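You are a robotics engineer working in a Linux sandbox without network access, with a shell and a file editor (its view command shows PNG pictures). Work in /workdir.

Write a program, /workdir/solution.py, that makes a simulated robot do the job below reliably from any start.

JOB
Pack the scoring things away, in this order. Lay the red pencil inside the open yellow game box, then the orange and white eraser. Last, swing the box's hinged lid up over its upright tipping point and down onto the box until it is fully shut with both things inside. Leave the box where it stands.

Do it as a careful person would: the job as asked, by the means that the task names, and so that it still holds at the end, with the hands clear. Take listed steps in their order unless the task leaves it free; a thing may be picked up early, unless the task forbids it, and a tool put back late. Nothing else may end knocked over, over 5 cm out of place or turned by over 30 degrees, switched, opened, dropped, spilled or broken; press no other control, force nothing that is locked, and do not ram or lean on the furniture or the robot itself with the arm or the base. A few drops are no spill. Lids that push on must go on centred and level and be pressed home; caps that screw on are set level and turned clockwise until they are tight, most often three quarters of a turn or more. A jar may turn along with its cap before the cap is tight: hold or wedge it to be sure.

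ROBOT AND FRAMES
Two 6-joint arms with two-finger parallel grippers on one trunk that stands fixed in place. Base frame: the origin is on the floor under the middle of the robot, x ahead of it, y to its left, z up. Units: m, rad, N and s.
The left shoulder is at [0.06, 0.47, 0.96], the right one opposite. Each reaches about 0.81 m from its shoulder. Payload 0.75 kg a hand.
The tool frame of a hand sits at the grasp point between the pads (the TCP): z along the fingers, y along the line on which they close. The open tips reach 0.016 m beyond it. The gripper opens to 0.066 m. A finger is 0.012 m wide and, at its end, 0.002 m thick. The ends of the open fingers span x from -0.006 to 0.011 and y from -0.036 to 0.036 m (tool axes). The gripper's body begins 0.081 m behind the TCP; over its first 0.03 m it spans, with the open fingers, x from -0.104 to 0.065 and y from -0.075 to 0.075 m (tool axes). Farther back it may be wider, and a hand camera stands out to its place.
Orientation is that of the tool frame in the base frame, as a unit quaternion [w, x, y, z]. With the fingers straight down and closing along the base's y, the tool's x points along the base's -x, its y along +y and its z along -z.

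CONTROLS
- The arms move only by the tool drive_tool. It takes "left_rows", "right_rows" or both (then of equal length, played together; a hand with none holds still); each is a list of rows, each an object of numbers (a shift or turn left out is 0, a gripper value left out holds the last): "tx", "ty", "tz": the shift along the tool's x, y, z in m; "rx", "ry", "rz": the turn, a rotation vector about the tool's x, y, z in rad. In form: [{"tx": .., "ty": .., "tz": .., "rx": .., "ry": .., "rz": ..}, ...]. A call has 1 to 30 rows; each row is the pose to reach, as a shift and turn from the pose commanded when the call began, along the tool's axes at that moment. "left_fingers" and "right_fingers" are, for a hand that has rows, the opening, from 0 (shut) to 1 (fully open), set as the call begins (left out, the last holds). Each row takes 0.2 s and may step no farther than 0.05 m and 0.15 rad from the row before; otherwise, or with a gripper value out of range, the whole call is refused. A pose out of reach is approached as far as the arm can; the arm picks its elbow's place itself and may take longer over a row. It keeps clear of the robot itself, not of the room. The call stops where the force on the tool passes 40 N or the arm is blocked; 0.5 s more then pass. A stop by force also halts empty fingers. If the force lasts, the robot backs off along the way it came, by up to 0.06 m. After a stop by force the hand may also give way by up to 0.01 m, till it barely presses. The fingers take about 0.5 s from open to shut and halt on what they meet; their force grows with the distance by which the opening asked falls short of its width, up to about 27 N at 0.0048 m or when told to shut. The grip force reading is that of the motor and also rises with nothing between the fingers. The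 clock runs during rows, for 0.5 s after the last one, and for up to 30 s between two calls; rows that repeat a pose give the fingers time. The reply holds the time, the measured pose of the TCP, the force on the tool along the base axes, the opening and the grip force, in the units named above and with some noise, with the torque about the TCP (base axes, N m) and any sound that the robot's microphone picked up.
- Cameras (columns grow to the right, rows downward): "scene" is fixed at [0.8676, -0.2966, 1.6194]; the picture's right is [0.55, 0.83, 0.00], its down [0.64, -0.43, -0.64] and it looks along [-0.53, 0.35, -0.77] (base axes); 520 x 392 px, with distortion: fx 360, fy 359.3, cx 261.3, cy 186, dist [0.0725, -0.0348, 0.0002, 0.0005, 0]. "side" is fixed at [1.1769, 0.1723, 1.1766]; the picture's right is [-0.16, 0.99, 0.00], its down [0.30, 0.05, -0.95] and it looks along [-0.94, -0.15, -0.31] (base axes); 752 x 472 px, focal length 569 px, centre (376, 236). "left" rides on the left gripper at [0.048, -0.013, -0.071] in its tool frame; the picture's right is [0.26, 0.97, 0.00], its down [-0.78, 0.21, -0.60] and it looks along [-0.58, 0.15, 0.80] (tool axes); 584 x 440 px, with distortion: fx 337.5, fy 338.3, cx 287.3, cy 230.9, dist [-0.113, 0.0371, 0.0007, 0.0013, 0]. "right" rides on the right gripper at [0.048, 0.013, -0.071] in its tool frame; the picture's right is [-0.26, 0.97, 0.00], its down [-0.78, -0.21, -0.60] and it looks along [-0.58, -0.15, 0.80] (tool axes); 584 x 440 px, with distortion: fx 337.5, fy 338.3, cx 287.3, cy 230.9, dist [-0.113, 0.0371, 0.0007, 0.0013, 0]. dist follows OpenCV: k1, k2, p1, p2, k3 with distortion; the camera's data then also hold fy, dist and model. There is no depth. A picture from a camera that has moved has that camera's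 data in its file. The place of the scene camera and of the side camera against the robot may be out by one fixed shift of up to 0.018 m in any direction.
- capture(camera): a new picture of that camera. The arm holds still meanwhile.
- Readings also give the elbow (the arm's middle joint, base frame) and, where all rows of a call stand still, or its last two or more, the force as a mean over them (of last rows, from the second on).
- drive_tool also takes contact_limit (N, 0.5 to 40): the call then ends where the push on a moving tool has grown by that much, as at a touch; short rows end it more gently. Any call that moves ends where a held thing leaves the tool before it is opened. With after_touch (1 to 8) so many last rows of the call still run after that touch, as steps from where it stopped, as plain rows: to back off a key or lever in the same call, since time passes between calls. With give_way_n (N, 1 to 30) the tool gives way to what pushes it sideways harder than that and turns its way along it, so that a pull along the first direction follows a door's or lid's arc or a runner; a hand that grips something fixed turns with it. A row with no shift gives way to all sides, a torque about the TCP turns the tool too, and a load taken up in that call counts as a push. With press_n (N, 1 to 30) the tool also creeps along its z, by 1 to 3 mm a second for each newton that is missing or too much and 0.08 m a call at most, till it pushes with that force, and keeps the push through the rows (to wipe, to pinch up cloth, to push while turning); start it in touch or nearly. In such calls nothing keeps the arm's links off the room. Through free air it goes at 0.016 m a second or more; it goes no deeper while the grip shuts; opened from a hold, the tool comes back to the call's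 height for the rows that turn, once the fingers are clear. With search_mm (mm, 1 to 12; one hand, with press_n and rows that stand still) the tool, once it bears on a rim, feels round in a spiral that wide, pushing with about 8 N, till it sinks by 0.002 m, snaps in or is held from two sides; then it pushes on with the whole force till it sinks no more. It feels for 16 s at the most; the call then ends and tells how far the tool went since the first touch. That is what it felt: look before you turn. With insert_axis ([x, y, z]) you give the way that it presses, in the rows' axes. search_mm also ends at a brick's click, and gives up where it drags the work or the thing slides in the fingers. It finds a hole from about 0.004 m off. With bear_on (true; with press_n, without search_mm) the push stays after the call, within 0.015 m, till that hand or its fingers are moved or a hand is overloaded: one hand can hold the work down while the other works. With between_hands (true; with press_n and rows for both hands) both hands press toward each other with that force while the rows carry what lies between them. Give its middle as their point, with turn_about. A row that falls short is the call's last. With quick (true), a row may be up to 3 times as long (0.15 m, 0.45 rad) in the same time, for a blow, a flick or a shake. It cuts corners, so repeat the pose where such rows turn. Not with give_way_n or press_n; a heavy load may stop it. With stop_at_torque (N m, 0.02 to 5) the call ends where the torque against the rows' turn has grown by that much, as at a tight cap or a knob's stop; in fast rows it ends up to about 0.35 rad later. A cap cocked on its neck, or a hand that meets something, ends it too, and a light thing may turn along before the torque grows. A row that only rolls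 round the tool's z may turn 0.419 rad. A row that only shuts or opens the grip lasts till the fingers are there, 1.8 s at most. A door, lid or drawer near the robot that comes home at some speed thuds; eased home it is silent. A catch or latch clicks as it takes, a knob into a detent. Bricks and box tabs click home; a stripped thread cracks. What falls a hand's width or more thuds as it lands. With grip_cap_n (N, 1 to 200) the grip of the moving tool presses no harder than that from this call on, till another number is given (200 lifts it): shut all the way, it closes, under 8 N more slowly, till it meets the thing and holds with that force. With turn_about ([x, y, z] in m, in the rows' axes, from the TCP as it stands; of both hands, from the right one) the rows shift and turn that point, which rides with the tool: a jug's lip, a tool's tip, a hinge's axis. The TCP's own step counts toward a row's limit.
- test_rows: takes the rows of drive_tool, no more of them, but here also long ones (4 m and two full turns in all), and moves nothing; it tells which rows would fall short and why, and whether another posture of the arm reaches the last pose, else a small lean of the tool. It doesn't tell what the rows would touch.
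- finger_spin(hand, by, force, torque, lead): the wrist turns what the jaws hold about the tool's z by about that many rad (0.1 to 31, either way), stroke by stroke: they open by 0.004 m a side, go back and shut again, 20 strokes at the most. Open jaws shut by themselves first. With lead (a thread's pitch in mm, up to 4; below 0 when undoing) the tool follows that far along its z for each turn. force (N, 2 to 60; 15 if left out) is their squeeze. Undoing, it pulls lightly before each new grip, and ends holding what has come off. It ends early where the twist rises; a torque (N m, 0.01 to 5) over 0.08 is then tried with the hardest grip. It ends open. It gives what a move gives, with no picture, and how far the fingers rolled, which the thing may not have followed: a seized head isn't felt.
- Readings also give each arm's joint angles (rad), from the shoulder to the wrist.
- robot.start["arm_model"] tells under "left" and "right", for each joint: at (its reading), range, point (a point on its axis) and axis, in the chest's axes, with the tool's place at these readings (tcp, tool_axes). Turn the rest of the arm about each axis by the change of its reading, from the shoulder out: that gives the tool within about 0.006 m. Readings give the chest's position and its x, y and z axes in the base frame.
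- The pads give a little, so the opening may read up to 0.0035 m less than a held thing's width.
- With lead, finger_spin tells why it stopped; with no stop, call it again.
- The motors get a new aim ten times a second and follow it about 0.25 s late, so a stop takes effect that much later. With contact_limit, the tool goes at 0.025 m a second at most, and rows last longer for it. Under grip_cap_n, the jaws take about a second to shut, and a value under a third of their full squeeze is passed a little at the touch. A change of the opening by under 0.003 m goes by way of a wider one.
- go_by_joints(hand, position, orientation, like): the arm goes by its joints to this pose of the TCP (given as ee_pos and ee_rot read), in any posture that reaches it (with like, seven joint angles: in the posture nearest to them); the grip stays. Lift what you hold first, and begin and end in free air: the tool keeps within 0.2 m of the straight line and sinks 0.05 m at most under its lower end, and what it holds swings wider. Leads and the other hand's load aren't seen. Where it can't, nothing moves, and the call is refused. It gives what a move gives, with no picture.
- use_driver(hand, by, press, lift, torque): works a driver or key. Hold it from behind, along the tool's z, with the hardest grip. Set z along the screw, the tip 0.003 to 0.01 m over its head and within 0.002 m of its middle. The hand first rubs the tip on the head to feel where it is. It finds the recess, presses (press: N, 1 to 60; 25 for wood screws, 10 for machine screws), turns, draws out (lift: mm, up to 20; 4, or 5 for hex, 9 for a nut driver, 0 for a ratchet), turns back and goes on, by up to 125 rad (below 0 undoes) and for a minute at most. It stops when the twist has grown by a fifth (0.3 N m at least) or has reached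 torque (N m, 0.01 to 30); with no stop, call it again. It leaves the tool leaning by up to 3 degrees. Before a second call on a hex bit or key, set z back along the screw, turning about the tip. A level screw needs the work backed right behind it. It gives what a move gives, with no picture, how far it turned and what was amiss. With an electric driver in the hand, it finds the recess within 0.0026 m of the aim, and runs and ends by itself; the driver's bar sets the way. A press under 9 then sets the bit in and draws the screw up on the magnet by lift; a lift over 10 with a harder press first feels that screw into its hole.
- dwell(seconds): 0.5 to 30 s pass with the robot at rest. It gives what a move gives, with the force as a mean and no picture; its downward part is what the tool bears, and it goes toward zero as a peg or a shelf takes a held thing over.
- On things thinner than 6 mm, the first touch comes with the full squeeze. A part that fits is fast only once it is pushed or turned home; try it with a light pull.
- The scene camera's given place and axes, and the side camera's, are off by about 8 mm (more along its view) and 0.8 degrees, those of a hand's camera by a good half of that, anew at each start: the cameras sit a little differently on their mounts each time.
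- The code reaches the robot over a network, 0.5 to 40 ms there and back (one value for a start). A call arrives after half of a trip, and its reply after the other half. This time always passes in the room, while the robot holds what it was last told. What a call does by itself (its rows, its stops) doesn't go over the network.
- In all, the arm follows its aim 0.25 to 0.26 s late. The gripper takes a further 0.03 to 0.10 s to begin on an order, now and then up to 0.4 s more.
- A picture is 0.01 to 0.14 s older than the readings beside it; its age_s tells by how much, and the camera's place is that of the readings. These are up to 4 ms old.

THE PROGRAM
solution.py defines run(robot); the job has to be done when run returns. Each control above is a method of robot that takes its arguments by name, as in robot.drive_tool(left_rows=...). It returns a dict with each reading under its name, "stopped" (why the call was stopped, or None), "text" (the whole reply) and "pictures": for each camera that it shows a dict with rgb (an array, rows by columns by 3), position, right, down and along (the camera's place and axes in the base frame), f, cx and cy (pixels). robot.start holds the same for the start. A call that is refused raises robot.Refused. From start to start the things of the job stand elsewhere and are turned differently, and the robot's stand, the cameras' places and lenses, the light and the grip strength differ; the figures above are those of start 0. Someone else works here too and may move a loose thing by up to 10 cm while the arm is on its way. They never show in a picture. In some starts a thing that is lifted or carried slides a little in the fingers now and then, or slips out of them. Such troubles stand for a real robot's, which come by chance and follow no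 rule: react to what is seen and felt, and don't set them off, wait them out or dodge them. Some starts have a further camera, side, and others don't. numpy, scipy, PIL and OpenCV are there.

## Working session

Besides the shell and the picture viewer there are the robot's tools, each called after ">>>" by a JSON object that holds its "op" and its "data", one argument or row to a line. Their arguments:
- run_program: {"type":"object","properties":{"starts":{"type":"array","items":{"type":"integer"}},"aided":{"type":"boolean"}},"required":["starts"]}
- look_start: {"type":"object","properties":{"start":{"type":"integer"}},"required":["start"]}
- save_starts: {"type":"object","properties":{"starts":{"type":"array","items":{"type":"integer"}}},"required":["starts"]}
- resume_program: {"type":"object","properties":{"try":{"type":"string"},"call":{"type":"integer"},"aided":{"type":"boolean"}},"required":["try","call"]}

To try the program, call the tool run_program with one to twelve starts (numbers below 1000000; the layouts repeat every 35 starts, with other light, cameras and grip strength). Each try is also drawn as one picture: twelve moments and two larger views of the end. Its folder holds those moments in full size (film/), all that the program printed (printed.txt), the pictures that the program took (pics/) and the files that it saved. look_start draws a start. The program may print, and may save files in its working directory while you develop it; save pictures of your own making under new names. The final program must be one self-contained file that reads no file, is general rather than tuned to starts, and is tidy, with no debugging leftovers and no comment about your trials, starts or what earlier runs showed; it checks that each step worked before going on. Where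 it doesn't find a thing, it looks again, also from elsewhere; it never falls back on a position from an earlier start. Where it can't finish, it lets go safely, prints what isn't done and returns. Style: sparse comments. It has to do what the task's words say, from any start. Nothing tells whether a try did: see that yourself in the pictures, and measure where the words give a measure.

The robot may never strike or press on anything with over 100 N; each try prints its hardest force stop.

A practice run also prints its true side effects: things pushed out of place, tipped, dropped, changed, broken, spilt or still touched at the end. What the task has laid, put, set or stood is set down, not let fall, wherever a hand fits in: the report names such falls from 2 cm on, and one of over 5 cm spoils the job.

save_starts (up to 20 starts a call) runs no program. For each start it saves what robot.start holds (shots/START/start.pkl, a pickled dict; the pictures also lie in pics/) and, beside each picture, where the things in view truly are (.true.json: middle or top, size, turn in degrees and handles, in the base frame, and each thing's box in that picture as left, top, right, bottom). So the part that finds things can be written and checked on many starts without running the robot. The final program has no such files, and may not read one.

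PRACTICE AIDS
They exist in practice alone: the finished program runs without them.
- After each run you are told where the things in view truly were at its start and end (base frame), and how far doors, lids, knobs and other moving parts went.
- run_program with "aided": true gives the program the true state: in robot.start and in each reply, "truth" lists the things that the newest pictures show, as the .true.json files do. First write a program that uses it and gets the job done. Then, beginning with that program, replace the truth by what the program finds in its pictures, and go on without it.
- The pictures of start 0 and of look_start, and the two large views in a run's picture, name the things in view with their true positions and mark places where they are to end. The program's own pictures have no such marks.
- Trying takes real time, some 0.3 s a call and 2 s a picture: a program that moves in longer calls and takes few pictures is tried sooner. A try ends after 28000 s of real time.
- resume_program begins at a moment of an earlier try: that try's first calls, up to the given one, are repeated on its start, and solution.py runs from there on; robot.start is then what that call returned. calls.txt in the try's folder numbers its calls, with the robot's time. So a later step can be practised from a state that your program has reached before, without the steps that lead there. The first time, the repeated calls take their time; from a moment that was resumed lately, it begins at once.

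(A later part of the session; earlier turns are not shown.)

```bash
cd /workdir; cat src/g_plan.py src/m_arm.py
```

```text
Room = namedtuple("Room", "spare tips body")
Grasp = namedtuple("Grasp", "cost pitch opening path grip")
Place = namedtuple("Place", "cost path spot")
Route = namedtuple("Route", "cost path")
Swing = namedtuple("Swing", "cost edge flip steps")
JOINT_REACH = np.array([0.5, 0.45, 0.35, 0.16, 0.2, 0.09])
DOWN, NO_LOAD = np.diag([-1.0, 1, -1]), np.zeros((0, 4))
HOVER, CARRY, RELEASE = 0.034, 0.052, 0.01
BITE, PLAY, RIM_GAP = 0.021, 0.009, 0.007
LONG_WAY = 2.5


def thing_balls(kind, T):
    length, width, height = kind.size
    r = height / 2
    x, y = combinations(np.linspace(-1, 1, int(length / 0.014)) * (length / 2 - r), np.unique([r - width / 2, width / 2 - r]))
    return np.c_[apply(T, np.c_[x, y, 0 * x + r]), 0 * x + r]


def travel(a, b):
    return np.linalg.norm((b - a) * JOINT_REACH, axis=-1)


def dense(path, step=0.008):
    return np.concatenate([np.linspace(a, b, int(travel(a, b) / step) + 2) for a, b in zip(path, path[1:])])


def standing(R, spot, opening):
    """Tool poses with the lowest edge of the fingertips resting at a spot."""
    balls = finger_balls(opening)
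    tip = R @ np.array([PAD_X, 0, TIP_Z])
    lowest = (R[..., 2, :] @ balls[:, :3].T - balls[:, 3]).min(-1)
    return pose(R, spot - np.concatenate([tip[..., :2], lowest[..., None]], -1))


def fork(edge, flip, angle, dip, veer, radius, bite=BITE, carry=0.0, out=0.0):
    """Pose in the box's frame, and opening, of fingers that lie loosely astride a side edge of the lid.

    carry 1 puts the edge on the finger inside the lid, -1 on the one outside; out draws the fingers back.
    """
    L = lid_frame(angle)
    radial, normal, inward = L[..., :3, 0], L[..., :3, 2], np.array([0, -edge, 0])
    z = np.stack(np.broadcast_arrays(np.sin(veer) * np.cos(dip), -edge * np.cos(veer) * np.cos(dip), -np.sin(dip)), -1)
    slant = np.arctan2((z * normal).sum(-1), z @ inward)
    opening = (2 * PLAY + BITE * np.abs(np.tan(slant))) / np.cos(slant)
    deep = bite + opening / 2 * np.abs(np.sin(slant))
    across = (bite - BITE / 2) * np.tan(slant) + carry * PLAY
    tips = (L[..., :3, 3] + np.asarray(radius)[..., None] * radial + (deep - BOX_W / 2)[..., None] * inward
            + across[..., None] * normal)
    back = TIP_Z + out * (deep + opening / 2 * np.abs(np.sin(slant)) + 0.02) / (z @ inward)
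    return aimed(z, flip * np.cross(radial, z), tips - back[..., None] * z), opening


def lowest_angle(dip, veer, radius, bite=BITE):
    """The lid's angle when the finger under it is just clear of the tray's rim."""
    from_tip = (bite + 0.012 * np.abs(np.sin(veer))) / (np.cos(dip) * np.cos(veer))
    thickness = (0.0024 + 0.37 * from_tip) * np.hypot(1, np.tan(dip) / np.cos(veer))
    return (RIM_GAP + thickness + BOX_H - HINGE_Z) / radius


class Planner:
    """Chooses postures and paths for one arm. Costs are infinite for what does not fit."""

    def __init__(self, world, side):
        self.world, self.side, self.chain = world, side, world.chains[side]

    def room(self, Q, opening, load=NO_LOAD, margin=0.008, lid=None):
        """For each posture: the room to spare, and the heights of the fingers (or load) and of the rest."""
        world = self.world
        T, elbow, wrist = self.chain.links(Q)
        tips, body = np.r_[finger_balls(opening), load], body_balls(self.side, opening)
        limbs, thick = limb_balls(self.chain, elbow, wrist)
        pts = np.concatenate([apply(T, np.r_[tips, body][:, :3]), limbs], -2)
        radii, n = np.r_[tips[:, 3], body[:, 3], thick], len(tips)
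        margins = np.r_[np.full(n, margin), 0.005 + 0.07 * np.linalg.norm(body[:, :3], axis=1), 0 * thick + 0.015]
        solids = lid_slabs(world.box, world.lid if lid is None else lid) + [STAND]
        solids += [slab(T, [-k.size[0] / 2, -k.size[1] / 2, 0], [k.size[0] / 2, k.size[1] / 2, k.size[2]])
                   for k, T in world.laid.items()]
        d = np.min([wall_distance(pts, world.box)] + [slab_distance(pts, solid) for solid in solids], 0)
        for glass in world.glasses:
            d = np.minimum(d, post_distance(pts, glass, GLASS_R + 0.01, TABLE + GLASS_H + 0.003))
        height = pts[..., 2] - TABLE
        d[:, n:] = np.minimum(d[:, n:], height[:, n:])
        d[:, :-10] = np.minimum(d[:, :-10], post_distance(pts[:, :-10], self.chain.shoulder, 0.07, 1.02))
        own = np.linalg.norm(pts[:, n:-12, None] - limbs[:, None, 1:], axis=-1).min(-1)
        d[:, n:-12] = np.minimum(d[:, n:-12], own - 0.015)
        return Room((d - radii - margins).min(1), (height - radii)[:, :n].min(1), (height - radii)[:, n:].min(1))

    def rate(self, T, opening, **options):
        """Joints for tool poses, and a cost for tight room, joints near their ends and a low hand."""
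        Q, slack = self.chain.ik(T)
        cost, ok = np.full(slack.shape, np.inf), slack > 0.08
        if ok.any():
            room = self.room(Q[ok], opening, **options)
            strain = ramp(room.spare, 0.025, 0) ** 2 + ramp(slack[ok], 0.35, 0.08) ** 2 + ramp(room.body, 0.11, 0.02) / 2
            cost[ok] = np.where(room.spare > 0, strain, np.inf)
        return Q, cost

    def rate_lines(self, T, opening, **options):
        """As rate, for short runs of poses along the last axis."""
        Q, cost = self.rate(T, opening, **options)
        return Q, np.where(np.abs(np.diff(Q, axis=-2)).max((-1, -2)) < 0.45, cost.max(-1), np.inf)

    def route(self, start, goal, opening, load=NO_LOAD, lid=None):
        """Joint path between two postures: high with an empty hand, low with a load."""
        ends, rng = self.room(np.array([start, goal]), opening, load, lid=lid), self.world.rng
        least_spare, least_height = min(0, ends.spare.min() - 0.002), min(0.024, ends.tips.min() - 0.002)

        def strain(Q):
            room = self.room(Q, opening, load, lid=lid)
            height = np.abs(room.tips - CARRY) / 0.02 if len(load) else 3 * ramp(room.tips, 0.13, 0.02)
            height += 3 * ramp(room.body, 0.12, 0.04) + 8 * ramp(room.spare, 0.025, -0.005) ** 2
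            return np.where((room.spare > least_spare) & (room.tips > least_height), 1 + height, np.inf)

        for spread in (0.05, 0.1, 0.16, 0.22):
            share = np.clip(rng.uniform(-0.3, 1.3, (240, 1)), 0, 1)
            noise = rng.normal(size=(240, 6)) * spread * rng.random((240, 1))
            T = nudged(self.chain.fk(start + share * (goal - start)), noise * [2, 2, 2, 0, 0, 0])
            noise[:, 5] = np.abs(noise[:, 5]) * 2 if spread > 0.1 or not len(load) else noise[:, 5] / 8
            Q, slack = self.chain.ik(shifted(T, noise[:, 3:]))
            nodes = np.r_[[start, goal], Q[slack > 0.08]]
            at = strain(nodes)
            nodes, at = nodes[at < np.inf], at[at < np.inf]
            length = travel(nodes[:, None], nodes)
            cost, tried = length * (at[:, None] + at) / 2 + 0.03, np.zeros(length.shape, bool)
            cost[0, 1] = cost[1, 0] = 0.01
            for left in range(250, -1, -1):
                total, after = dijkstra(cost if left else np.where(tried, cost, np.inf), indices=1, return_predecessors=True)
                if total[0] == np.inf:
                    break
                path = [0]
                while path[-1] != 1:
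                    path.append(after[path[-1]])
                fresh = [(i, j) for i, j in zip(path, path[1:]) if not tried[i, j]]
                if not fresh:
                    return Route(total[0], dense(nodes[path]))
                for i, j in fresh:
                    cost[i, j] = cost[j, i] = length[i, j] * strain(dense(nodes[[i, j]])).mean() + 0.03
                    tried[i, j] = tried[j, i] = True
        return Route(np.inf, None)

    def vantage(self, view, now, targets, weights, reach, eyes):
        """Posture from which the hand's camera sees most of the weighted targets, away from these eyes, and its merit."""
        rng, n, weights = self.world.rng, 3000, weights / weights.sum()
        mount = inv(self.chain.fk(view.joints)) @ view.given
        focus = targets[rng.choice(len(targets), (n, 3), p=weights)].mean(1)
        turn, rise = rng.uniform(0, 2 * np.pi, n), rng.uniform(0.5, 1.5, n)
        ray = np.c_[np.cos(turn) * np.cos(rise), np.sin(turn) * np.cos(rise), -np.sin(rise)]
        cameras = aimed(ray, rng.normal(size=(n, 3)), focus - ray * rng.uniform(*reach, (n, 1)))
        cameras = nudged(cameras, np.array([-0.2, 0, 0, 0, 0, 0]))
        Q, cost = self.rate(cameras @ inv(mount), MAX_GAP, margin=0.03)
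        cost += 2 * ramp((cameras @ inv(mount))[:, 2, 3] - TABLE, 0.14, 0.06) + 0.5 * travel(now, Q)
        cost += 2 * ramp((cameras @ inv(mount))[:, 2, 2], -0.5, -0.1)
        cost += sum(2 * ramp(np.linalg.norm(cameras[:, :3, 3] - eye, axis=1), 0.2, 0.05) for eye in eyes)
        Q, cameras, cost = Q[cost < np.inf], cameras[cost < np.inf], cost[cost < np.inf]
        if not len(Q):
            return None, -np.inf
        merit = sight(self.world, view, targets, cameras) @ weights - 0.15 * cost
        return Q[merit.argmax()], merit.max()

    def grasps(self, kind, thing, lid=None):
        """Ways to pinch a lying thing, best first; each path runs from the grip up to the hover.

        Fingers that are set askew turn the thing as they close.
        """
        spots, found = [0] if kind.orange else [0, 0.025, -0.025], []
        for askew in (0, 0.3, 0.6, 0.8):
            back, turn, along, pitch, roll, slant = combinations([0, np.pi], np.unique([askew, -askew]), spots,
                                                                 np.linspace(-0.87, 0.87, 11), [0, 0.17, -0.17], [0, 1])
            R = thing[:3, :3] @ axis_rot(2, back + turn) @ axis_rot(0, roll) @ axis_rot(1, pitch) @ DOWN
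            way = np.where(slant[:, None], R[:, :, 2] / R[:, 2:, 2], UP)
            bias = 0.8 * pitch ** 2 + 3 * np.abs(roll) + 14 * np.abs(along) + 0.1 * slant + 2 * askew + 4 * askew ** 2
            for narrow, across in enumerate(kind.openings[:1 + (askew < 0.5)]):
                opening = min((across + 0.016 * np.sin(askew)) / np.cos(askew), MAX_GAP)
                G = standing(R, thing[:3, 3] + along[:, None] * thing[:3, 0], opening)
                T = shifted(G[:, None], way[:, None] * np.linspace(0, HOVER, 4)[:, None])
                Q, cost = self.rate_lines(T, opening, lid=lid)
                cost += bias + 0.4 * narrow
                grips = inv(G) @ pose(thing[:3, :3] @ axis_rot(2, back + turn), thing[:3, 3])
                found += [Grasp(cost[i], pitch[i], opening, Q[i], grips[i]) for i in np.flatnonzero(cost < np.inf)]
        return sorted(found, key=lambda grasp: grasp.cost)

    def place(self, kind, grip, now, lid=None):
        """Where in the tray to lay the held thing, if need be rolled about its length; the path runs from there up."""
        x, y, yaw = combinations(np.linspace(0.04, 0.24, 9), np.linspace(-0.066, 0.066, 7), np.arange(0, 2 * np.pi, np.pi / 12))
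        spots = self.world.box @ flat(x, y, yaw, FLOOR)
        ends = apply(spots, thing_balls(kind, np.eye(4))[:, :3])
        inside = inside_by(ends, self.world.box).min(1)
        ok = inside > 0.022
        for other, T in self.world.laid.items():
            apart = np.linalg.norm(ends[:, :, None] - thing_balls(other, T)[:, :3], axis=-1).min((1, 2))
            inside, ok = np.minimum(inside, apart - 0.01), ok & (apart > 0.032)
        best, opening = Place(np.inf, None, None), kind.size[1] + RELEASE
        for roll in np.array([0, 1, -1, 2, -2]) * (0.2 if kind.orange else 0.3):
            if best.cost < 1.2 + 3 * abs(roll):
                break
            G = standing(spots[ok, :3, :3] @ axis_rot(0, roll) @ grip[:3, :3].T, spots[ok, :3, 3], opening)
            G[:, :2, 3] += (spots[ok] - G @ grip)[:, :2, 3]
            T = shifted(G[:, None], np.linspace(0, CARRY - FLOOR, 3)[:, None] * UP)
            Q, cost = self.rate_lines(T, opening, load=thing_balls(kind, grip), lid=lid)
            cost += 1.5 * ramp(inside[ok], 0.05, 0.02) + travel(now, Q[:, -1]) + 2 * abs(roll)
            if cost.min(initial=np.inf) < best.cost:
                best = Place(cost.min(), Q[cost.argmin()], spots[ok][cost.argmin()])
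        return best

    def aside(self, kind, grip, origin, now):
        """A spot on the table, farther out, from where the held thing can be taken to the wide open box."""
        x, y, yaw = combinations(np.arange(0, 0.3, 0.03), np.arange(-0.21, 0.22, 0.03), np.arange(0, 2 * np.pi, np.pi / 6))
        spots = flat(origin[0] + x, origin[1] + y, yaw, TABLE)
        T = shifted((spots @ inv(grip))[:, None], np.linspace(0, CARRY, 3)[:, None] * UP)
        opening, load = kind.size[1] + RELEASE, thing_balls(kind, grip)
        Q, cost = self.rate_lines(T, opening, load=load)
        cost += self.rate(standing(spots[:, :3, :3] @ DOWN, spots[:, :3, 3], 0), MAX_GAP, margin=0.03, lid=WIDE_OPEN)[1]
        cost += 6 * np.hypot(x, y) + travel(now, Q[:, -1])
        cost[(np.abs(y) > x + 0.02) | (inside_by(spots[:, :3, 3], self.world.box) > -0.06)] = np.inf
        best = Place(np.inf, None, None)
        for i in np.argsort(cost)[:24:3]:
            if cost[i] + 1 < best.cost:
                onward = min(Planner(self.world, side).transfer(kind, spots[i], now, WIDE_OPEN).cost for side in SIDES)
                if cost[i] + onward < best.cost:
                    best = Place(cost[i] + onward, Q[i], spots[i])
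        return best

    def transfer(self, kind, thing, now, lid):
        """The best grasp that also lets this arm lay the thing in the tray; its cost counts both."""
        best, goal, tried = Grasp(np.inf, 0, 0, None, None), None, set()
        for grasp in self.grasps(kind, thing, lid):
            if grasp.pitch not in tried and grasp.cost < best.cost - 0.6:
                tried.add(grasp.pitch)
                place = self.place(kind, grasp.grip, grasp.path[-1], lid)
                cost = grasp.cost + place.cost + 0.3 * travel(now, grasp.path[-1])
                if cost < best.cost:
                    best, goal = grasp._replace(cost=cost), place.path[-1]
        if goal is not None and lid < LEANING:
            if self.route(best.path[-1], goal, kind.size[1], thing_balls(kind, best.grip), lid).cost > LONG_WAY - 0.3:
                return best._replace(cost=np.inf)
        return best

    def swing(self, start, end):
        """The best way to lead the lid between two angles (end 0: down to the rim); steps hold angle, dip, veer, radius."""
        shapes = np.array(combinations(np.radians([20, 28, 36, 44]), np.radians(range(-42, 43, 14)), [0.12, 0.16, 0.2, 0.24]))
        dip, veer, radius = shapes
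        near = (np.abs(shapes[:, :, None] - shapes[:, None]) < np.array([0.15, 0.25, 0.045])[:, None, None]).all(0)
        bias = 0.3 * (dip - 0.6) ** 2 + 0.5 * veer ** 2 + 3 * np.abs(radius - 0.21)
        angles, best = np.linspace(start, end or 0.1, int(abs(start - end) / 0.2) + 2), Swing(np.inf, 0, 0, None)
        for edge, flip in zip(*combinations([1, -1], [1, -1])):
            total, before, trail = None, None, []
            for i, angle in enumerate(angles):
                last = i == len(angles) - 1
                at = lowest_angle(*shapes) + PLAY / radius if last and not end else angle + 0 * dip
                Q, cost = self.rate_fork(edge, flip, at, shapes, i == 0 or last)
                cost += bias + (1.5 * (0.24 - radius) / 0.04 if last and not end else 0)
                if i:
                    step = travel(before[:, None], Q)
                    sums = total[:, None] + np.where(near & (step < 0.16), 60 * step ** 2, np.inf)
                    trail.append(sums.argmin(0))
                    cost += sums.min(0)
                total, before = cost, Q
                if total.min() == np.inf:
                    break
            if total.min() / len(angles) < best.cost:
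                chosen = [total.argmin()]
                for choice in trail[::-1]:
                    chosen.append(choice[chosen[-1]])
                steps = np.c_[angles, shapes.T[chosen[::-1]]]
                steps[-1, 0] = end or lowest_angle(*steps[-1, 1:])
                best = Swing(total.min() / len(angles), edge, flip, steps)
        return best

    def rate_fork(self, edge, flip, angles, shapes, entry):
        """Rates the fingers astride the lid, wherever it lies between them, and on entry also their way in."""
        poses, openings = fork(edge, flip, angles[:, None], *shapes[:, :, None], out=np.array([0, 0.5, 1] if entry else [0, 0]))
        Q, cost = self.chain.ik(self.world.box @ poses[:, 0])[0], np.full(len(angles), np.inf)
        groups = np.c_[np.ceil(openings[:, 0] / 0.004) * 0.004, np.round(angles / 0.01) * 0.01]
        for opening, angle in np.unique(groups[groups[:, 0] < 0.06], axis=0):
            pick = (groups == [opening, angle]).all(1)
            cost[pick] = self.rate_lines(self.world.box @ poses[pick], opening, margin=0.003, lid=angle)[1]
        return Q, cost

    def press(self, now):
        """Path up from a spot near the front of the shut lid, for the closed fingertips."""
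        x, y, yaw, pitch = combinations([0.17, 0.22, 0.26], [-0.07, 0, 0.07], np.arange(0, 2 * np.pi, np.pi / 6), np.linspace(-0.6, 0.6, 7))
        G = standing(axis_rot(2, yaw) @ axis_rot(1, pitch) @ DOWN, apply(self.world.box, np.c_[x, y, 0 * x + HINGE_Z]), 0)
        Q, cost = self.rate_lines(shifted(G[:, None], np.linspace(0.012, 0.06, 4)[:, None] * UP), 0, lid=0)
        cost += pitch ** 2 + 8 * (0.26 - x) + 2 * np.abs(y) + 0.5 * travel(now, Q[:, -1])
        return Place(cost.min(), Q[cost.argmin()], G[cost.argmin()])


class Setback(Exception):
    """A step did not work; it may be tried again."""


class Arm:
    """Moves one arm along joint paths, aiming ahead of its sag and friction."""

    def __init__(self, robot, readings, world, side):
        self.robot, self.readings, self.world, self.side = robot, readings, world, side
        self.chain, self.plan = world.chains[side], Planner(world, side)
        self.home = np.array([0.3 * SIDES[side], -0.34, 1.585, 0, 1.6, 0])
        self.way, q = np.zeros(6), self.read_joints()
        self.aim = self.chain.fk(q + 0.45 * self.lead(q))

    def get(self, name):
        return self.readings[f"{self.side}_{name}"]

    def read_pose(self):
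        w, x, y, z = self.get("ee_rot")
        return pose(Rotation.from_quat([x, y, z, w]).as_matrix(), self.get("ee_pos"))

    def read_joints(self):
        q = self.chain.from_reading(self.get("joint angles"))
        return self.chain.ik(self.read_pose())[0] if q[4] > 0.1 else q

    def joints(self):
        return self.read_joints() + self.world.offsets(self.side)

    def tool(self):
        return self.chain.fk(self.joints())

    def tip_height(self):
        balls = finger_balls(self.get("opening"))
        return (apply(self.tool(), balls[:, :3])[:, 2] - balls[:, 3]).min()

    def lead(self, q):
        load = self.chain.gravity(q)
        friction = np.array([2.6, 7, 8, 3, 3.6, 3.6]) + np.array([0, 1.65, 0, 0, 0, 0]) * load
        return 1e-3 * (0.9 * friction * self.way - np.array([0, 3.15, 1.9, 11, 3, 0]) * load)

    def send(self, aims, opening=None):
        options = {} if opening is None else {f"{self.side}_fingers": float(min(opening / MAX_GAP, 1))}
        for batch in (aims[i:i + 30] for i in range(0, len(aims), 30)):
            rows = [dict(zip(("tx", "ty", "tz", "rx", "ry", "rz"), map(float, np.r_[D[:3, 3], rotvec(D[:3, :3])])))
                    for D in inv(self.aim) @ np.array(batch)]
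            reply = self.robot.drive_tool(**{f"{self.side}_rows": rows}, **options)
            self.readings.update(reply)
            self.aim = batch[-1]
            if reply["stopped"] or gap(self.aim, self.read_pose())[0] > 0.05:
                self.aim = self.read_pose()
                raise Setback(reply["stopped"] or f"the {self.side} arm fell short")

    def follow(self, path, pace=0.012, opening=None):
        """Runs through postures at so many metres a row (one number, or one for each posture)."""
        Q = np.vstack([self.read_joints(), path - self.world.offsets(self.side)])
        shifts = np.linalg.norm(np.diff(self.chain.fk(Q)[:, :3, 3], axis=0), axis=1)
        rows = np.r_[0, np.cumsum(np.maximum(shifts, np.abs(np.diff(Q, axis=0)).max(1) / 3.5) / pace + 1e-9)]
        speeds = np.r_[1, np.full(int(rows[-1]), 2), 1]
        at = np.cumsum(speeds) / speeds.sum() * rows[-1]
        aims, before = [self.aim], Q[0]
        for q in np.stack([np.interp(at, rows, c) for c in Q.T], 1):
            turned = np.abs(q - before) > 0.0015
            self.way, before = np.where(turned, np.sign(q - before), self.way), np.where(turned, q, before)
            aim = self.chain.fk(q + self.lead(q))
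            parts = int(max(np.divide(gap(aims[-1], aim), [0.048, 0.145]))) + 1
            aims += list(between(aims[-1], aim, np.arange(1, parts + 1) / parts))
        self.send(aims[1:] + aims[-1:], opening)

    def line(self, T, pace=0.012):
        self.follow(self.chain.ik(between(self.tool(), T, np.linspace(0, 1, 6)[1:]))[0], pace)

    def route(self, goal, load=NO_LOAD):
        return self.plan.route(self.joints(), goal, self.get("opening"), load)

    def go(self, goal):
        self.take(self.route(goal).path)

    def take(self, path, load=NO_LOAD):
        if path is None:
            raise Setback(f"the {self.side} arm has no free path")
        room = self.plan.room(path, self.get("opening"), load)
        self.follow(path, 0.014 + 0.026 * ramp(np.minimum(room.spare, room.tips - 0.025), 0.005, 0.07))

    def park(self):
        if travel(self.joints(), self.home) > 0.05:
            self.go(self.home)

    def fingers(self, opening, rows=2):
        self.send([self.aim] * rows, opening)

    def touch_down(self, floor, press=0.0, relief=8.0):
        """Lowers the hand in short steps until it bears on something, then eases off. Returns the height reached."""
        heights, forces = [], []
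        while self.tip_height() > floor - 0.014 and len(heights) < 40:
            self.send([shifted(self.aim, -0.002 * UP)] * 2)
            heights.append(self.read_pose()[2, 3])
            forces.append(self.get("ft_force")[2])
            for n, sunk, rise in ((1, 0.0004, 4.5), (2, 0.0015, 3.5), (3, 0.0015, 3.5), (4, 0.0015, 1.5)):
                if len(heights) > n and heights[-n - 1] - heights[-1] < sunk and forces[-1] - forces[-n - 1] > rise + press:
                    height = self.tip_height()
                    self.ease(min(forces[-n - 2:]) - relief)
                    return height
        raise Setback("the hand met nothing under it")

    def ease(self, force):
        """Aims higher until the force reads no more than this or the hand lifts; friction keeps up the push till then."""
        height = self.read_pose()[2, 3]
        for _ in range(4):
            excess = self.get("ft_force")[2] - force
            if excess < 2.5 or self.read_pose()[2, 3] > height + 0.0004:
                break
            self.send([shifted(self.aim, np.clip(excess / 3000, 0.002, 0.007) * UP)] * 2)
```

```bash
cd /workdir; cat src/n_job.py; cat dev/wrap.py
```

```text
class Job:
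    def __init__(self, robot):
        self.robot, self.readings = robot, dict(robot.start)
        self.world = World({side: Chain(robot.start, side) for side in SIDES})
        self.arms = {side: Arm(robot, self.readings, self.world, side) for side in SIDES}
        self.views = {name: self.masked(name, pic) for name, pic in robot.start["pictures"].items()}
        self.lenses = dict(self.views)
        self.cells = level_grid(np.array([0.5, 0, TABLE + 0.005]), (0.27, 0.54), 0.045).reshape(-1, 3)
        self.last_seen, self.mirages = {}, []

    def masked(self, name, pic):
        view = View(name, pic, self.arms[name].read_joints() if name in SIDES else None)
        for side, arm in self.arms.items():
            (T, elbow, wrist), opening = arm.chain.links(arm.read_joints()), arm.get("opening")
            if side == name:
                view.cover_fingers(inv(T) @ view.given, finger_balls(opening))
            else:
                hand = np.r_[finger_balls(opening), body_balls(side, opening)]
                limbs, thick = limb_balls(arm.chain, elbow, wrist)
                view.cover_balls(np.r_[apply(T, hand[:, :3]), limbs], np.r_[hand[:, 3] + 0.005, thick])
        return view

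    def picture(self, name):
        self.views[name] = self.masked(name, self.robot.capture(camera=name)["pictures"][name])
        return self.views[name]

    def fixed_pictures(self):
        return [self.picture(name) for name in self.views if name not in SIDES]

    def use(self, side):
        for other, arm in self.arms.items():
            if other != side:
                arm.park()
        return self.arms.get(side)

    def box_marks(self):
        return apply(self.world.box, box_outline(self.world.lid, 3)[0] + 0.006 * UP)

    def survey(self):
        """The fixed cameras' pictures; the box is found anew if they do not show it as it was."""
        views = self.fixed_pictures()
        if not any([self.world.observe(view) for view in views]):
            self.world.find_lid(views) or self.world.find_box(views)
        return views

    def look(self, targets, weights, reach, side=None, eyes=()):
        """Takes a hand's picture that shows the targets, and some of the box to tie it to."""
        marks = self.box_marks()
        targets, weights = np.r_[targets, marks], np.r_[weights / np.sum(weights), np.full(len(marks), 0.4 / len(marks))]
        options = {s: arm.plan.vantage(self.lenses[s], arm.joints(), targets, weights, reach, eyes)
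                   for s, arm in self.arms.items() if side in (s, None)}
        side = max(options, key=lambda s: options[s][1] + 0.3 * SIDES[s] * np.average(targets[:, 1], weights=weights))
        if options[side][0] is None:
            raise Setback("there is no place to look from")
        arm = self.use(side)
        arm.go(options[side][0])
        if arm.get("opening") < MAX_GAP - 0.004:
            arm.fingers(MAX_GAP)
        view = self.picture(side)
        self.world.observe(view)
        return view

    def look_at(self, kind, thing, eyes):
        ends = apply(thing, [[x * kind.size[0] / 2, 0, 0.008] for x in np.linspace(-1.2, 1.2, 7)])
        a = np.linspace(0, 2 * np.pi, 10, endpoint=False)
        around = thing[:3, 3] + np.c_[0.13 * np.cos(a), 0.13 * np.sin(a), 0 * a + 0.04]
        return self.look(np.r_[ends, around], np.r_[np.full(7, 1.0), np.full(10, 0.2)], (0.22, 0.36), eyes=eyes)

    def find_box(self):
        for arm in self.arms.values():
            arm.follow(arm.home[None], 0.04)
        if self.world.find_box(self.fixed_pictures()):
            return
        for turn in (0.9, 1.3):
            for side, arm in self.arms.items():
                arm.follow(arm.home[None] - [turn * SIDES[side], 0, 0, 0, 0, 0], 0.04)
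                view = self.picture(side)
                arm.follow(arm.home[None], 0.04)
                if self.world.find_box([view] + self.fixed_pictures()):
                    return
        raise Setback("the box is not in sight")

    def believed(self, kind, view):
        """The picture's sightings, less trusted out of reach and where a closer look showed nothing."""
        found = []
        for s in sightings(self.world, view, kind):
            doubt = 0.2 * sum(k == kind and gap(T, s.pose)[0] < 0.04 for k, T in self.mirages)
            far = min(np.linalg.norm(arm.chain.shoulder[:2] - s.pose[:2, 3]) for arm in self.arms.values())
            found.append(s._replace(score=s.score - doubt - ramp(far, 0.72, 0.85) - ramp(s.pose[0, 3], 0.22, 0.18)))
        return sorted((s for s in found if s.score > 0.3), key=lambda s: -s.score)

    def locate(self, kind):
        """Finds the thing and confirms it from close by; None if it is nowhere in sight."""
        unseen = np.exp(-4 * np.abs(inside_by(self.cells, self.world.box) + 0.08))
        leads = [Sighting(self.last_seen[kind], 0.7, 1)] if kind in self.last_seen else []
        eyes, surveyed = [], False
        for _ in range(9):
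            if not leads and not surveyed:
                self.use(None)
                surveyed = True
                for view in self.survey():
                    unseen *= 1 - 0.9 * sight(self.world, view, self.cells, view.T) ** 0.25
                    leads = merged(leads + self.believed(kind, view))
            lead = leads[0] if leads else None
            view = self.look_at(kind, lead.pose, eyes) if lead else self.look(self.cells, unseen ** 2, (0.28, 0.45))
            eyes.append(view.T[:3, 3])
            unseen *= 1 - 0.9 * sight(self.world, view, self.cells, view.T) ** 0.5
            found = self.believed(kind, view)
            for s in found[:1]:
                expected = lead and gap(s.pose, lead.pose)[0] < 0.05
                if s.seen > 0.7 and s.score > (0.35 if expected else 0.65) and gap(s.pose, view.T)[0] < 0.46:
                    self.last_seen[kind] = s.pose
                    return s.pose
            leads = merged(found + [s._replace(score=min(s.score, 1.2) - 0.45 * (s is lead)) for s in leads])
        return None

    def in_tray(self, kind, thing):
        ends = apply(thing, [[x * (kind.size[0] / 2 - 0.008), 0, 0] for x in (-1, 1)])
        return inside_by(ends, self.world.box).min() > 0.002

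    def other_rest(self):
        return PROPPED if self.world.lid > LEANING else WIDE_OPEN

    def choose(self, kind, thing):
        """Lid angle, side and grasp for the next move: into the tray if that can be, or else just out of the way."""
        lids = {self.world.lid: 0, self.other_rest(): 1.8}
        best = np.inf, None, None, None
        for direct in (True, False):
            for lid, extra in lids.items():
                for side, arm in self.arms.items():
                    if extra + 1 < best[0]:
                        grasps = [arm.plan.transfer(kind, thing, arm.joints(), lid)] if direct else arm.plan.grasps(kind, thing, lid)
                        if grasps and grasps[0].cost + extra < best[0]:
                            best = grasps[0].cost + extra, lid, side, grasps[0]
            if best[0] < np.inf:
                return best[1:]
        raise Setback(f"no hand can get at the {kind.name}")

    def pick(self, arm, kind, thing, grasp):
        """Pinches the thing after a last look from just above it. Returns its pose in the hand."""
        arm.fingers(grasp.opening, 1)
        arm.go(grasp.path[-1])
        view = self.picture(arm.side)
        self.world.observe(view)
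        near = sightings(self.world, view, kind, thing[:3, 3], (0.17, 0.17))
        if not near:
            self.mirages.append((kind, thing))
            raise Setback(f"the {kind.name} is not under the hand")
        self.last_seen[kind] = near[0].pose
        D = inv(thing) @ near[0].pose
        along, across, turn = D[0, 3], D[1, 3], wrap(2 * np.arctan2(D[1, 0], D[0, 0])) / 2
        if abs(along) > 0.035 or abs(across) > 0.022 or abs(turn) > 0.4:
            raise Setback(f"the {kind.name} has moved")
        line = thing @ flat(along if kind.orange else 0, across, turn, 0) @ inv(thing) @ arm.chain.fk(grasp.path)
        path, cost = arm.plan.rate_lines(line[None], grasp.opening, margin=0.002)
        if cost[0] == np.inf:
            raise Setback(f"there is no room to grip the {kind.name}")
        arm.follow(path[0, -1:])
        arm.follow(path[0, :0:-1], 0.008)
        self.settle(arm, thing[2, 3])
        arm.fingers(0, 4)
        if not kind.held[0] < arm.get("opening") < kind.held[1]:
            raise Setback(f"the fingers missed the {kind.name}")
        arm.follow(path[0, 1:], 0.008)
        return grasp.grip

    def settle(self, arm, floor):
        height = arm.touch_down(floor)
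        if abs(height - floor) < 0.007:
            self.world.correct(self.world.tip_slope(arm.side, arm.joints())[2:], np.array([floor - height]), 0.002)
        return height - floor

    def lay(self, arm, kind, thing, grip):
        """Carries the held thing to the tray, or to a spot on the way, and sets it down. Returns whether it is the tray."""
        load, place = thing_balls(kind, grip), arm.plan.place(kind, grip, arm.joints())
        route = arm.route(place.path[-1], load) if place.cost < np.inf else Route(np.inf, None)
        final = route.cost < (np.inf if self.world.lid > LEANING else LONG_WAY)
        if not final:
            place = arm.plan.aside(kind, grip, thing[:3, 3], arm.joints())
            if place.cost == np.inf:
                raise Setback(f"there is nowhere to lay the {kind.name}")
            route = arm.route(place.path[-1], load)
        arm.take(route.path, load)
        if arm.get("opening") < kind.held[0]:
            raise Setback(f"the {kind.name} slipped out")
        self.last_seen[kind] = place.spot
        low = arm.chain.fk(place.path[0])
        arm.line(shifted(low, 0.013 * UP), 0.01)
        if arm.get("opening") < kind.held[0]:
            raise Setback(f"the {kind.name} slipped out")
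        self.release(arm, place.spot[2, 3])
        return final

    def release(self, arm, floor):
        arm.touch_down(floor, relief=20)
        lift = abs(arm.tool()[2, 1]) * RELEASE / 2
        arm.send([shifted(arm.aim, lift * UP)] * 3, arm.get("opening") + RELEASE + 0.002)
        self.rise(arm)

    def rise(self, arm):
        """Lifts the fingers clear of the table, straight up or back along themselves."""
        T, height = arm.tool(), TABLE + HOVER + 0.01 - arm.tip_height()
        if height > 0.005:
            ends = [shifted(T, height * way) for way in (UP, T[:3, 2] / min(T[2, 2], -0.5))]
            spare = arm.plan.room(arm.chain.ik(np.array(ends))[0], arm.get("opening")).spare
            arm.line(ends[int(spare[1] > spare[0] + 0.003 and spare[0] < 0.01)])

    def recover(self):
        """Sets down what a hand holds and draws the fingers up."""
        for arm in self.arms.values():
            if arm.get("grasp_force") > 8 and arm.get("opening") > 0.002:
                self.release(arm, ground(self.world, arm.tool()[:3, 3]))
            self.rise(arm)

    def pack(self, kind):
        """Lays the thing in the tray and sees it lie there. One that fell in is taken up and laid properly."""
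        laid, searches = kind in self.world.laid, 0
        self.world.laid.pop(kind, None)
        for attempt in range(14):
            try:
                thing = self.locate(kind)
                if thing is None:
                    searches += 1
                    self.mirages.clear()
                    if searches == 3:
                        break
                    self.swing(self.other_rest())
                elif self.in_tray(kind, thing) and (laid or attempt > 10):
                    self.world.laid[kind] = thing
                    return
                else:
                    lid, side, grasp = self.choose(kind, thing)
                    laid = False
                    if lid != self.world.lid:
                        self.swing(lid)
                    else:
                        arm = self.use(side)
                        laid = self.lay(arm, kind, thing, self.pick(arm, kind, thing, grasp))
            except Setback as trouble:
                print(f"{kind.name}: {trouble}")
                self.recover()
        raise Setback(f"the {kind.name} is not in the box")

    def best_swing(self, end):
        plans = {side: arm.plan.swing(min(self.world.lid, WIDE_OPEN), end) for side, arm in self.arms.items()}
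        side = min(plans, key=lambda s: plans[s].cost)
        return side, plans[side]

    def swing(self, end):
        """Leads the lid to an angle (0: down to the rim) with the open fingers astride its side edge."""
        side, plan = self.best_swing(end)
        if plan.cost < np.inf:
            hand = apply(self.world.box @ fork(plan.edge, plan.flip, *plan.steps[[0, -1]].T)[0], [[0, 0, 0], [0, 0, -0.1], [0, 0, -0.2]])
            under = np.c_[hand.reshape(-1, 3)[:, :2], np.full(6, TABLE + 0.05)]
            targets = np.r_[under, self.box_marks()]
            self.look(targets, np.r_[np.full(6, 4), np.ones(len(targets) - 6)], (0.35, 0.5), side)
            side, plan = self.best_swing(end)
        if plan.cost == np.inf:
            raise Setback("no hand can lead the lid")
        arm, steps = self.use(side), plan.steps

        def at(step, **options):
            T, opening = fork(plan.edge, plan.flip, *np.transpose(step), **options)
            return arm.chain.ik(self.world.box @ T)[0], np.max(opening)

        arm.fingers(at(steps[0])[1] + 0.012, 1)
        arm.go(at(steps[0], out=np.array(1.0))[0])
        self.world.observe(self.picture(side))
        steps[0, 0] = self.world.lid
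        arm.follow(at(steps[0], out=np.ones(1))[0])
        arm.follow(at(steps[0], out=np.linspace(1, 0, 6))[0], 0.01)
        carry = 1 if not end else -1 if end == PROPPED else 0
        for i in range(0, len(steps) - 1, 3):
            s = np.linspace(i, min(i + 3, len(steps) - 1), 10)
            piece = np.stack([np.interp(s, range(len(steps)), c) for c in steps.T], 1)
            path, opening = at(piece, carry=carry * ramp(s, len(steps) - 3, len(steps) - 1))
            arm.follow(path, 0.016, opening)
            self.world.set_box([3], piece[-1, 0], 0.05)
        if end:
            arm.follow(at(steps[-1:])[0], 0.006, at(steps[-1])[1] + 0.008)
            arm.follow(at(steps[-1], out=np.linspace(0, 1, 6))[0], 0.01)
        else:
            bite = np.r_[np.linspace(BITE, 0, 5), 0, 0]
            last = np.c_[lowest_angle(*steps[-1, 1:], bite), np.tile(steps[-1, 1:], (7, 1))]
            arm.follow(at(last, bite=bite, carry=1, out=np.r_[np.zeros(5), 0.3, 0.6])[0], 0.004)
        self.world.set_box([3], end if end > 1.3 else 0, 0.05)
        self.find_lid()

    def find_lid(self):
        self.world.loosen(0.003, 0.015)
        self.world.find_lid(self.fixed_pictures())

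    def shut(self):
        for _ in range(5):
            try:
                if self.world.lid > 0.25:
                    ends = (0, PROPPED, 0.25, 0.35, 0.5) if self.world.lid > LEANING else (0, 0.25, 0.35, 0.5)
                    self.swing(next((end for end in ends if self.best_swing(end)[1].cost < np.inf), 0))
                elif self.press():
                    return
            except Setback as trouble:
                print(f"lid: {trouble}")
                self.recover()
                self.find_lid()
        raise Setback("the lid is not shut")

    def press(self):
        """Presses the lid home. Returns whether it then looks shut."""
        spots = {side: arm.plan.press(arm.joints()) for side, arm in self.arms.items()}
        side = min(spots, key=lambda s: spots[s].cost)
        if spots[side].cost == np.inf:
            raise Setback("no hand reaches the lid")
        arm, path = self.use(side), spots[side].path
        arm.go(path[-1])
        arm.fingers(0, 1)
        arm.follow(path[::-1], 0.008)
        height = arm.touch_down(TABLE + HINGE_Z, 2) - TABLE - HINGE_Z
        arm.follow(path, 0.015)
        arm.fingers(MAX_GAP, 1)
        self.world.loosen(lid=0.03)
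        self.look(self.box_marks(), np.ones(len(self.box_marks())), (0.3, 0.42), side)
        return height < 0.008 and self.world.lid < 0.03


def run(robot):
    job = Job(robot)
    steps = [("finding the box", job.find_box), ("the pencil", lambda: job.pack(PENCIL)),
             ("the eraser", lambda: job.pack(ERASER)), ("the lid", job.shut)]
    try:
        while steps:
            steps[0][1]()
            steps.pop(0)
    except (Setback, robot.Refused) as trouble:
        print(f"Not done: {', '.join(name for name, _ in steps)} ({trouble}).")
    try:
        job.recover()
        job.use(None)
    except (Setback, robot.Refused) as trouble:
        print(f"The hands are not parked ({trouble}).")


import os, pickle, sys, threading, time, traceback
_run = run
class Spy:
    def __init__(s, robot):
        s.r, s.start, s.Refused = robot, robot.start, robot.Refused
        s.last = {k: v for k, v in robot.start.items() if k not in ('pictures', 'arm_model')}
        s.log, s.moves, s.busy, s.job, s.n = [], [], None, None, 0
        threading.Thread(target=s.watch, daemon=True).start()
    def watch(s):
        while True:
            threading.Event().wait(5)
            if s.busy and time.time() - s.busy > 240:
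                print('WATCHDOG', flush=True); os._exit(3)
    def call(s, name, **kw):
        s.busy = time.time(); r = getattr(s.r, name)(**kw); s.busy = None; s.n += 1
        s.last.update({k: v for k, v in r.items() if k != 'pictures'}); return r
    def drive_tool(s, **kw):
        r = s.call('drive_tool', **kw); side = 'left' if 'left_rows' in kw else 'right'
        who = [f.name for f in traceback.extract_stack()[-5:-1]]
        s.moves.append(dict(n=s.n, side=side, who=who, rows=len(kw[side + '_rows']), r={k: v for k, v in r.items() if k not in ('pictures', 'text')}, aim=s.job.arms[side].aim.copy(), last=kw[side + '_rows'][-1]))
        for l in r['text'].split('\n'):
            if 'heard' in l or 'short' in l or 'stopped' in l: print('   #%d' % s.n, '/'.join(who), l[:300])
        return r
    def capture(s, camera):
        r = s.call('capture', camera=camera); e = dict(s.last); e['pic'] = dict(r['pictures'][camera]); e['cam'] = camera
        e['tag'] = '/'.join(f.name for f in traceback.extract_stack()[-5:-2]); e['file'] = 'c%03d.png' % len(s.log); e['n'] = s.n
        W = s.job.world; e['x'], e['P'], e['laid'] = W.x.copy(), W.P.copy(), {k.name: v for k, v in W.laid.items()}
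        cv2.imwrite(e['file'], e['pic'].pop('rgb')[:, :, ::-1]); s.log.append(e); return r
def _show(x):
    if isinstance(x, np.ndarray) and x.shape == (4, 4): return '(%.3f %.3f %.3f %.0f)' % (*x[:3, 3], np.degrees(np.arctan2(x[1, 0], x[0, 0])))
    if isinstance(x, Kind): return x.name
    if isinstance(x, Arm): return x.side
    if isinstance(x, View): return x.name
    if isinstance(x, Grasp): return 'grasp(c%.2f pitch %.0f open %.3f)' % (x.cost, np.degrees(x.pitch), x.opening)
    if isinstance(x, Place): return 'place(c%.2f %s)' % (x.cost, _show(x.spot))
    if isinstance(x, Swing): return 'swing(c%.2f e%d f%d %s)' % (x.cost, x.edge, x.flip, '' if x.steps is None else np.round(x.steps[[0, -1]], 2).tolist())
    if isinstance(x, Route): return 'route(c%.2f n%d)' % (x.cost, 0 if x.path is None else len(x.path))
    if isinstance(x, Fit): return 'fit(%.0f %.2f n%d)' % x[:3]
    if isinstance(x, Sighting): return '%s s%.2f v%.2f' % (_show(x.pose), x.score, x.seen)
    if isinstance(x, (list, tuple)): return '[' + ', '.join(map(_show, x)) + ']'
    if isinstance(x, np.ndarray): return 'arr' if x.size > 8 else str(np.round(x, 3).tolist())
    if isinstance(x, float): return '%.4f' % x
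    return str(x)
def run(robot):
    spy = Spy(robot); quiet = [0]
    def trace(owner, name, inner=True):
        f = owner[name] if isinstance(owner, dict) else getattr(owner, name); skip = 0 if isinstance(owner, dict) else 1
        def g(*a, **k):
            quiet[0] += not inner
            try: r = f(*a, **k)
            finally: quiet[0] -= not inner
            if not quiet[0]:
                W = spy.job.world; x = ' box %.3f %.3f %.1f lid %.1f c%03d' % (*W.x[:2], *np.degrees(W.x[2:4]), len(spy.log) - 1) if owner is World else ''
                print('#%d t%.0f' % (spy.n, spy.last['time_s']), name, _show([v for v in a[skip:] if not isinstance(v, World)]), '->', _show(r), x, flush=True)
            return r
        if isinstance(owner, dict): owner[name] = g
        else: setattr(owner, name, g)
    init = Job.__init__
    def keep(self, r): spy.job = self; init(self, r)
    Job.__init__ = keep
    for n in ('locate', 'pick', 'settle', 'lay', 'swing', 'press', 'best_swing', 'believed'): trace(Job, n, n != 'believed')
    trace(Job, 'choose', False); trace(World, 'observe'); trace(World, 'find_box', False); trace(World, 'find_lid', False)
    trace(Planner, 'place'); trace(Planner, 'aside', False); trace(Arm, 'touch_down'); trace(Arm, 'route'); trace(globals(), 'sightings')
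    try: _run(spy)
    except Exception: traceback.print_exc(file=sys.stdout)
    print('END t', spy.last['time_s'], 'calls', spy.n, 'pics', len(spy.log), 'cpu %.0f' % time.process_time())
    pickle.dump({'start': {k: v for k, v in robot.start.items() if k != 'pictures'}, 'log': spy.log, 'moves': spy.moves}, open('log.pkl', 'wb'))
```

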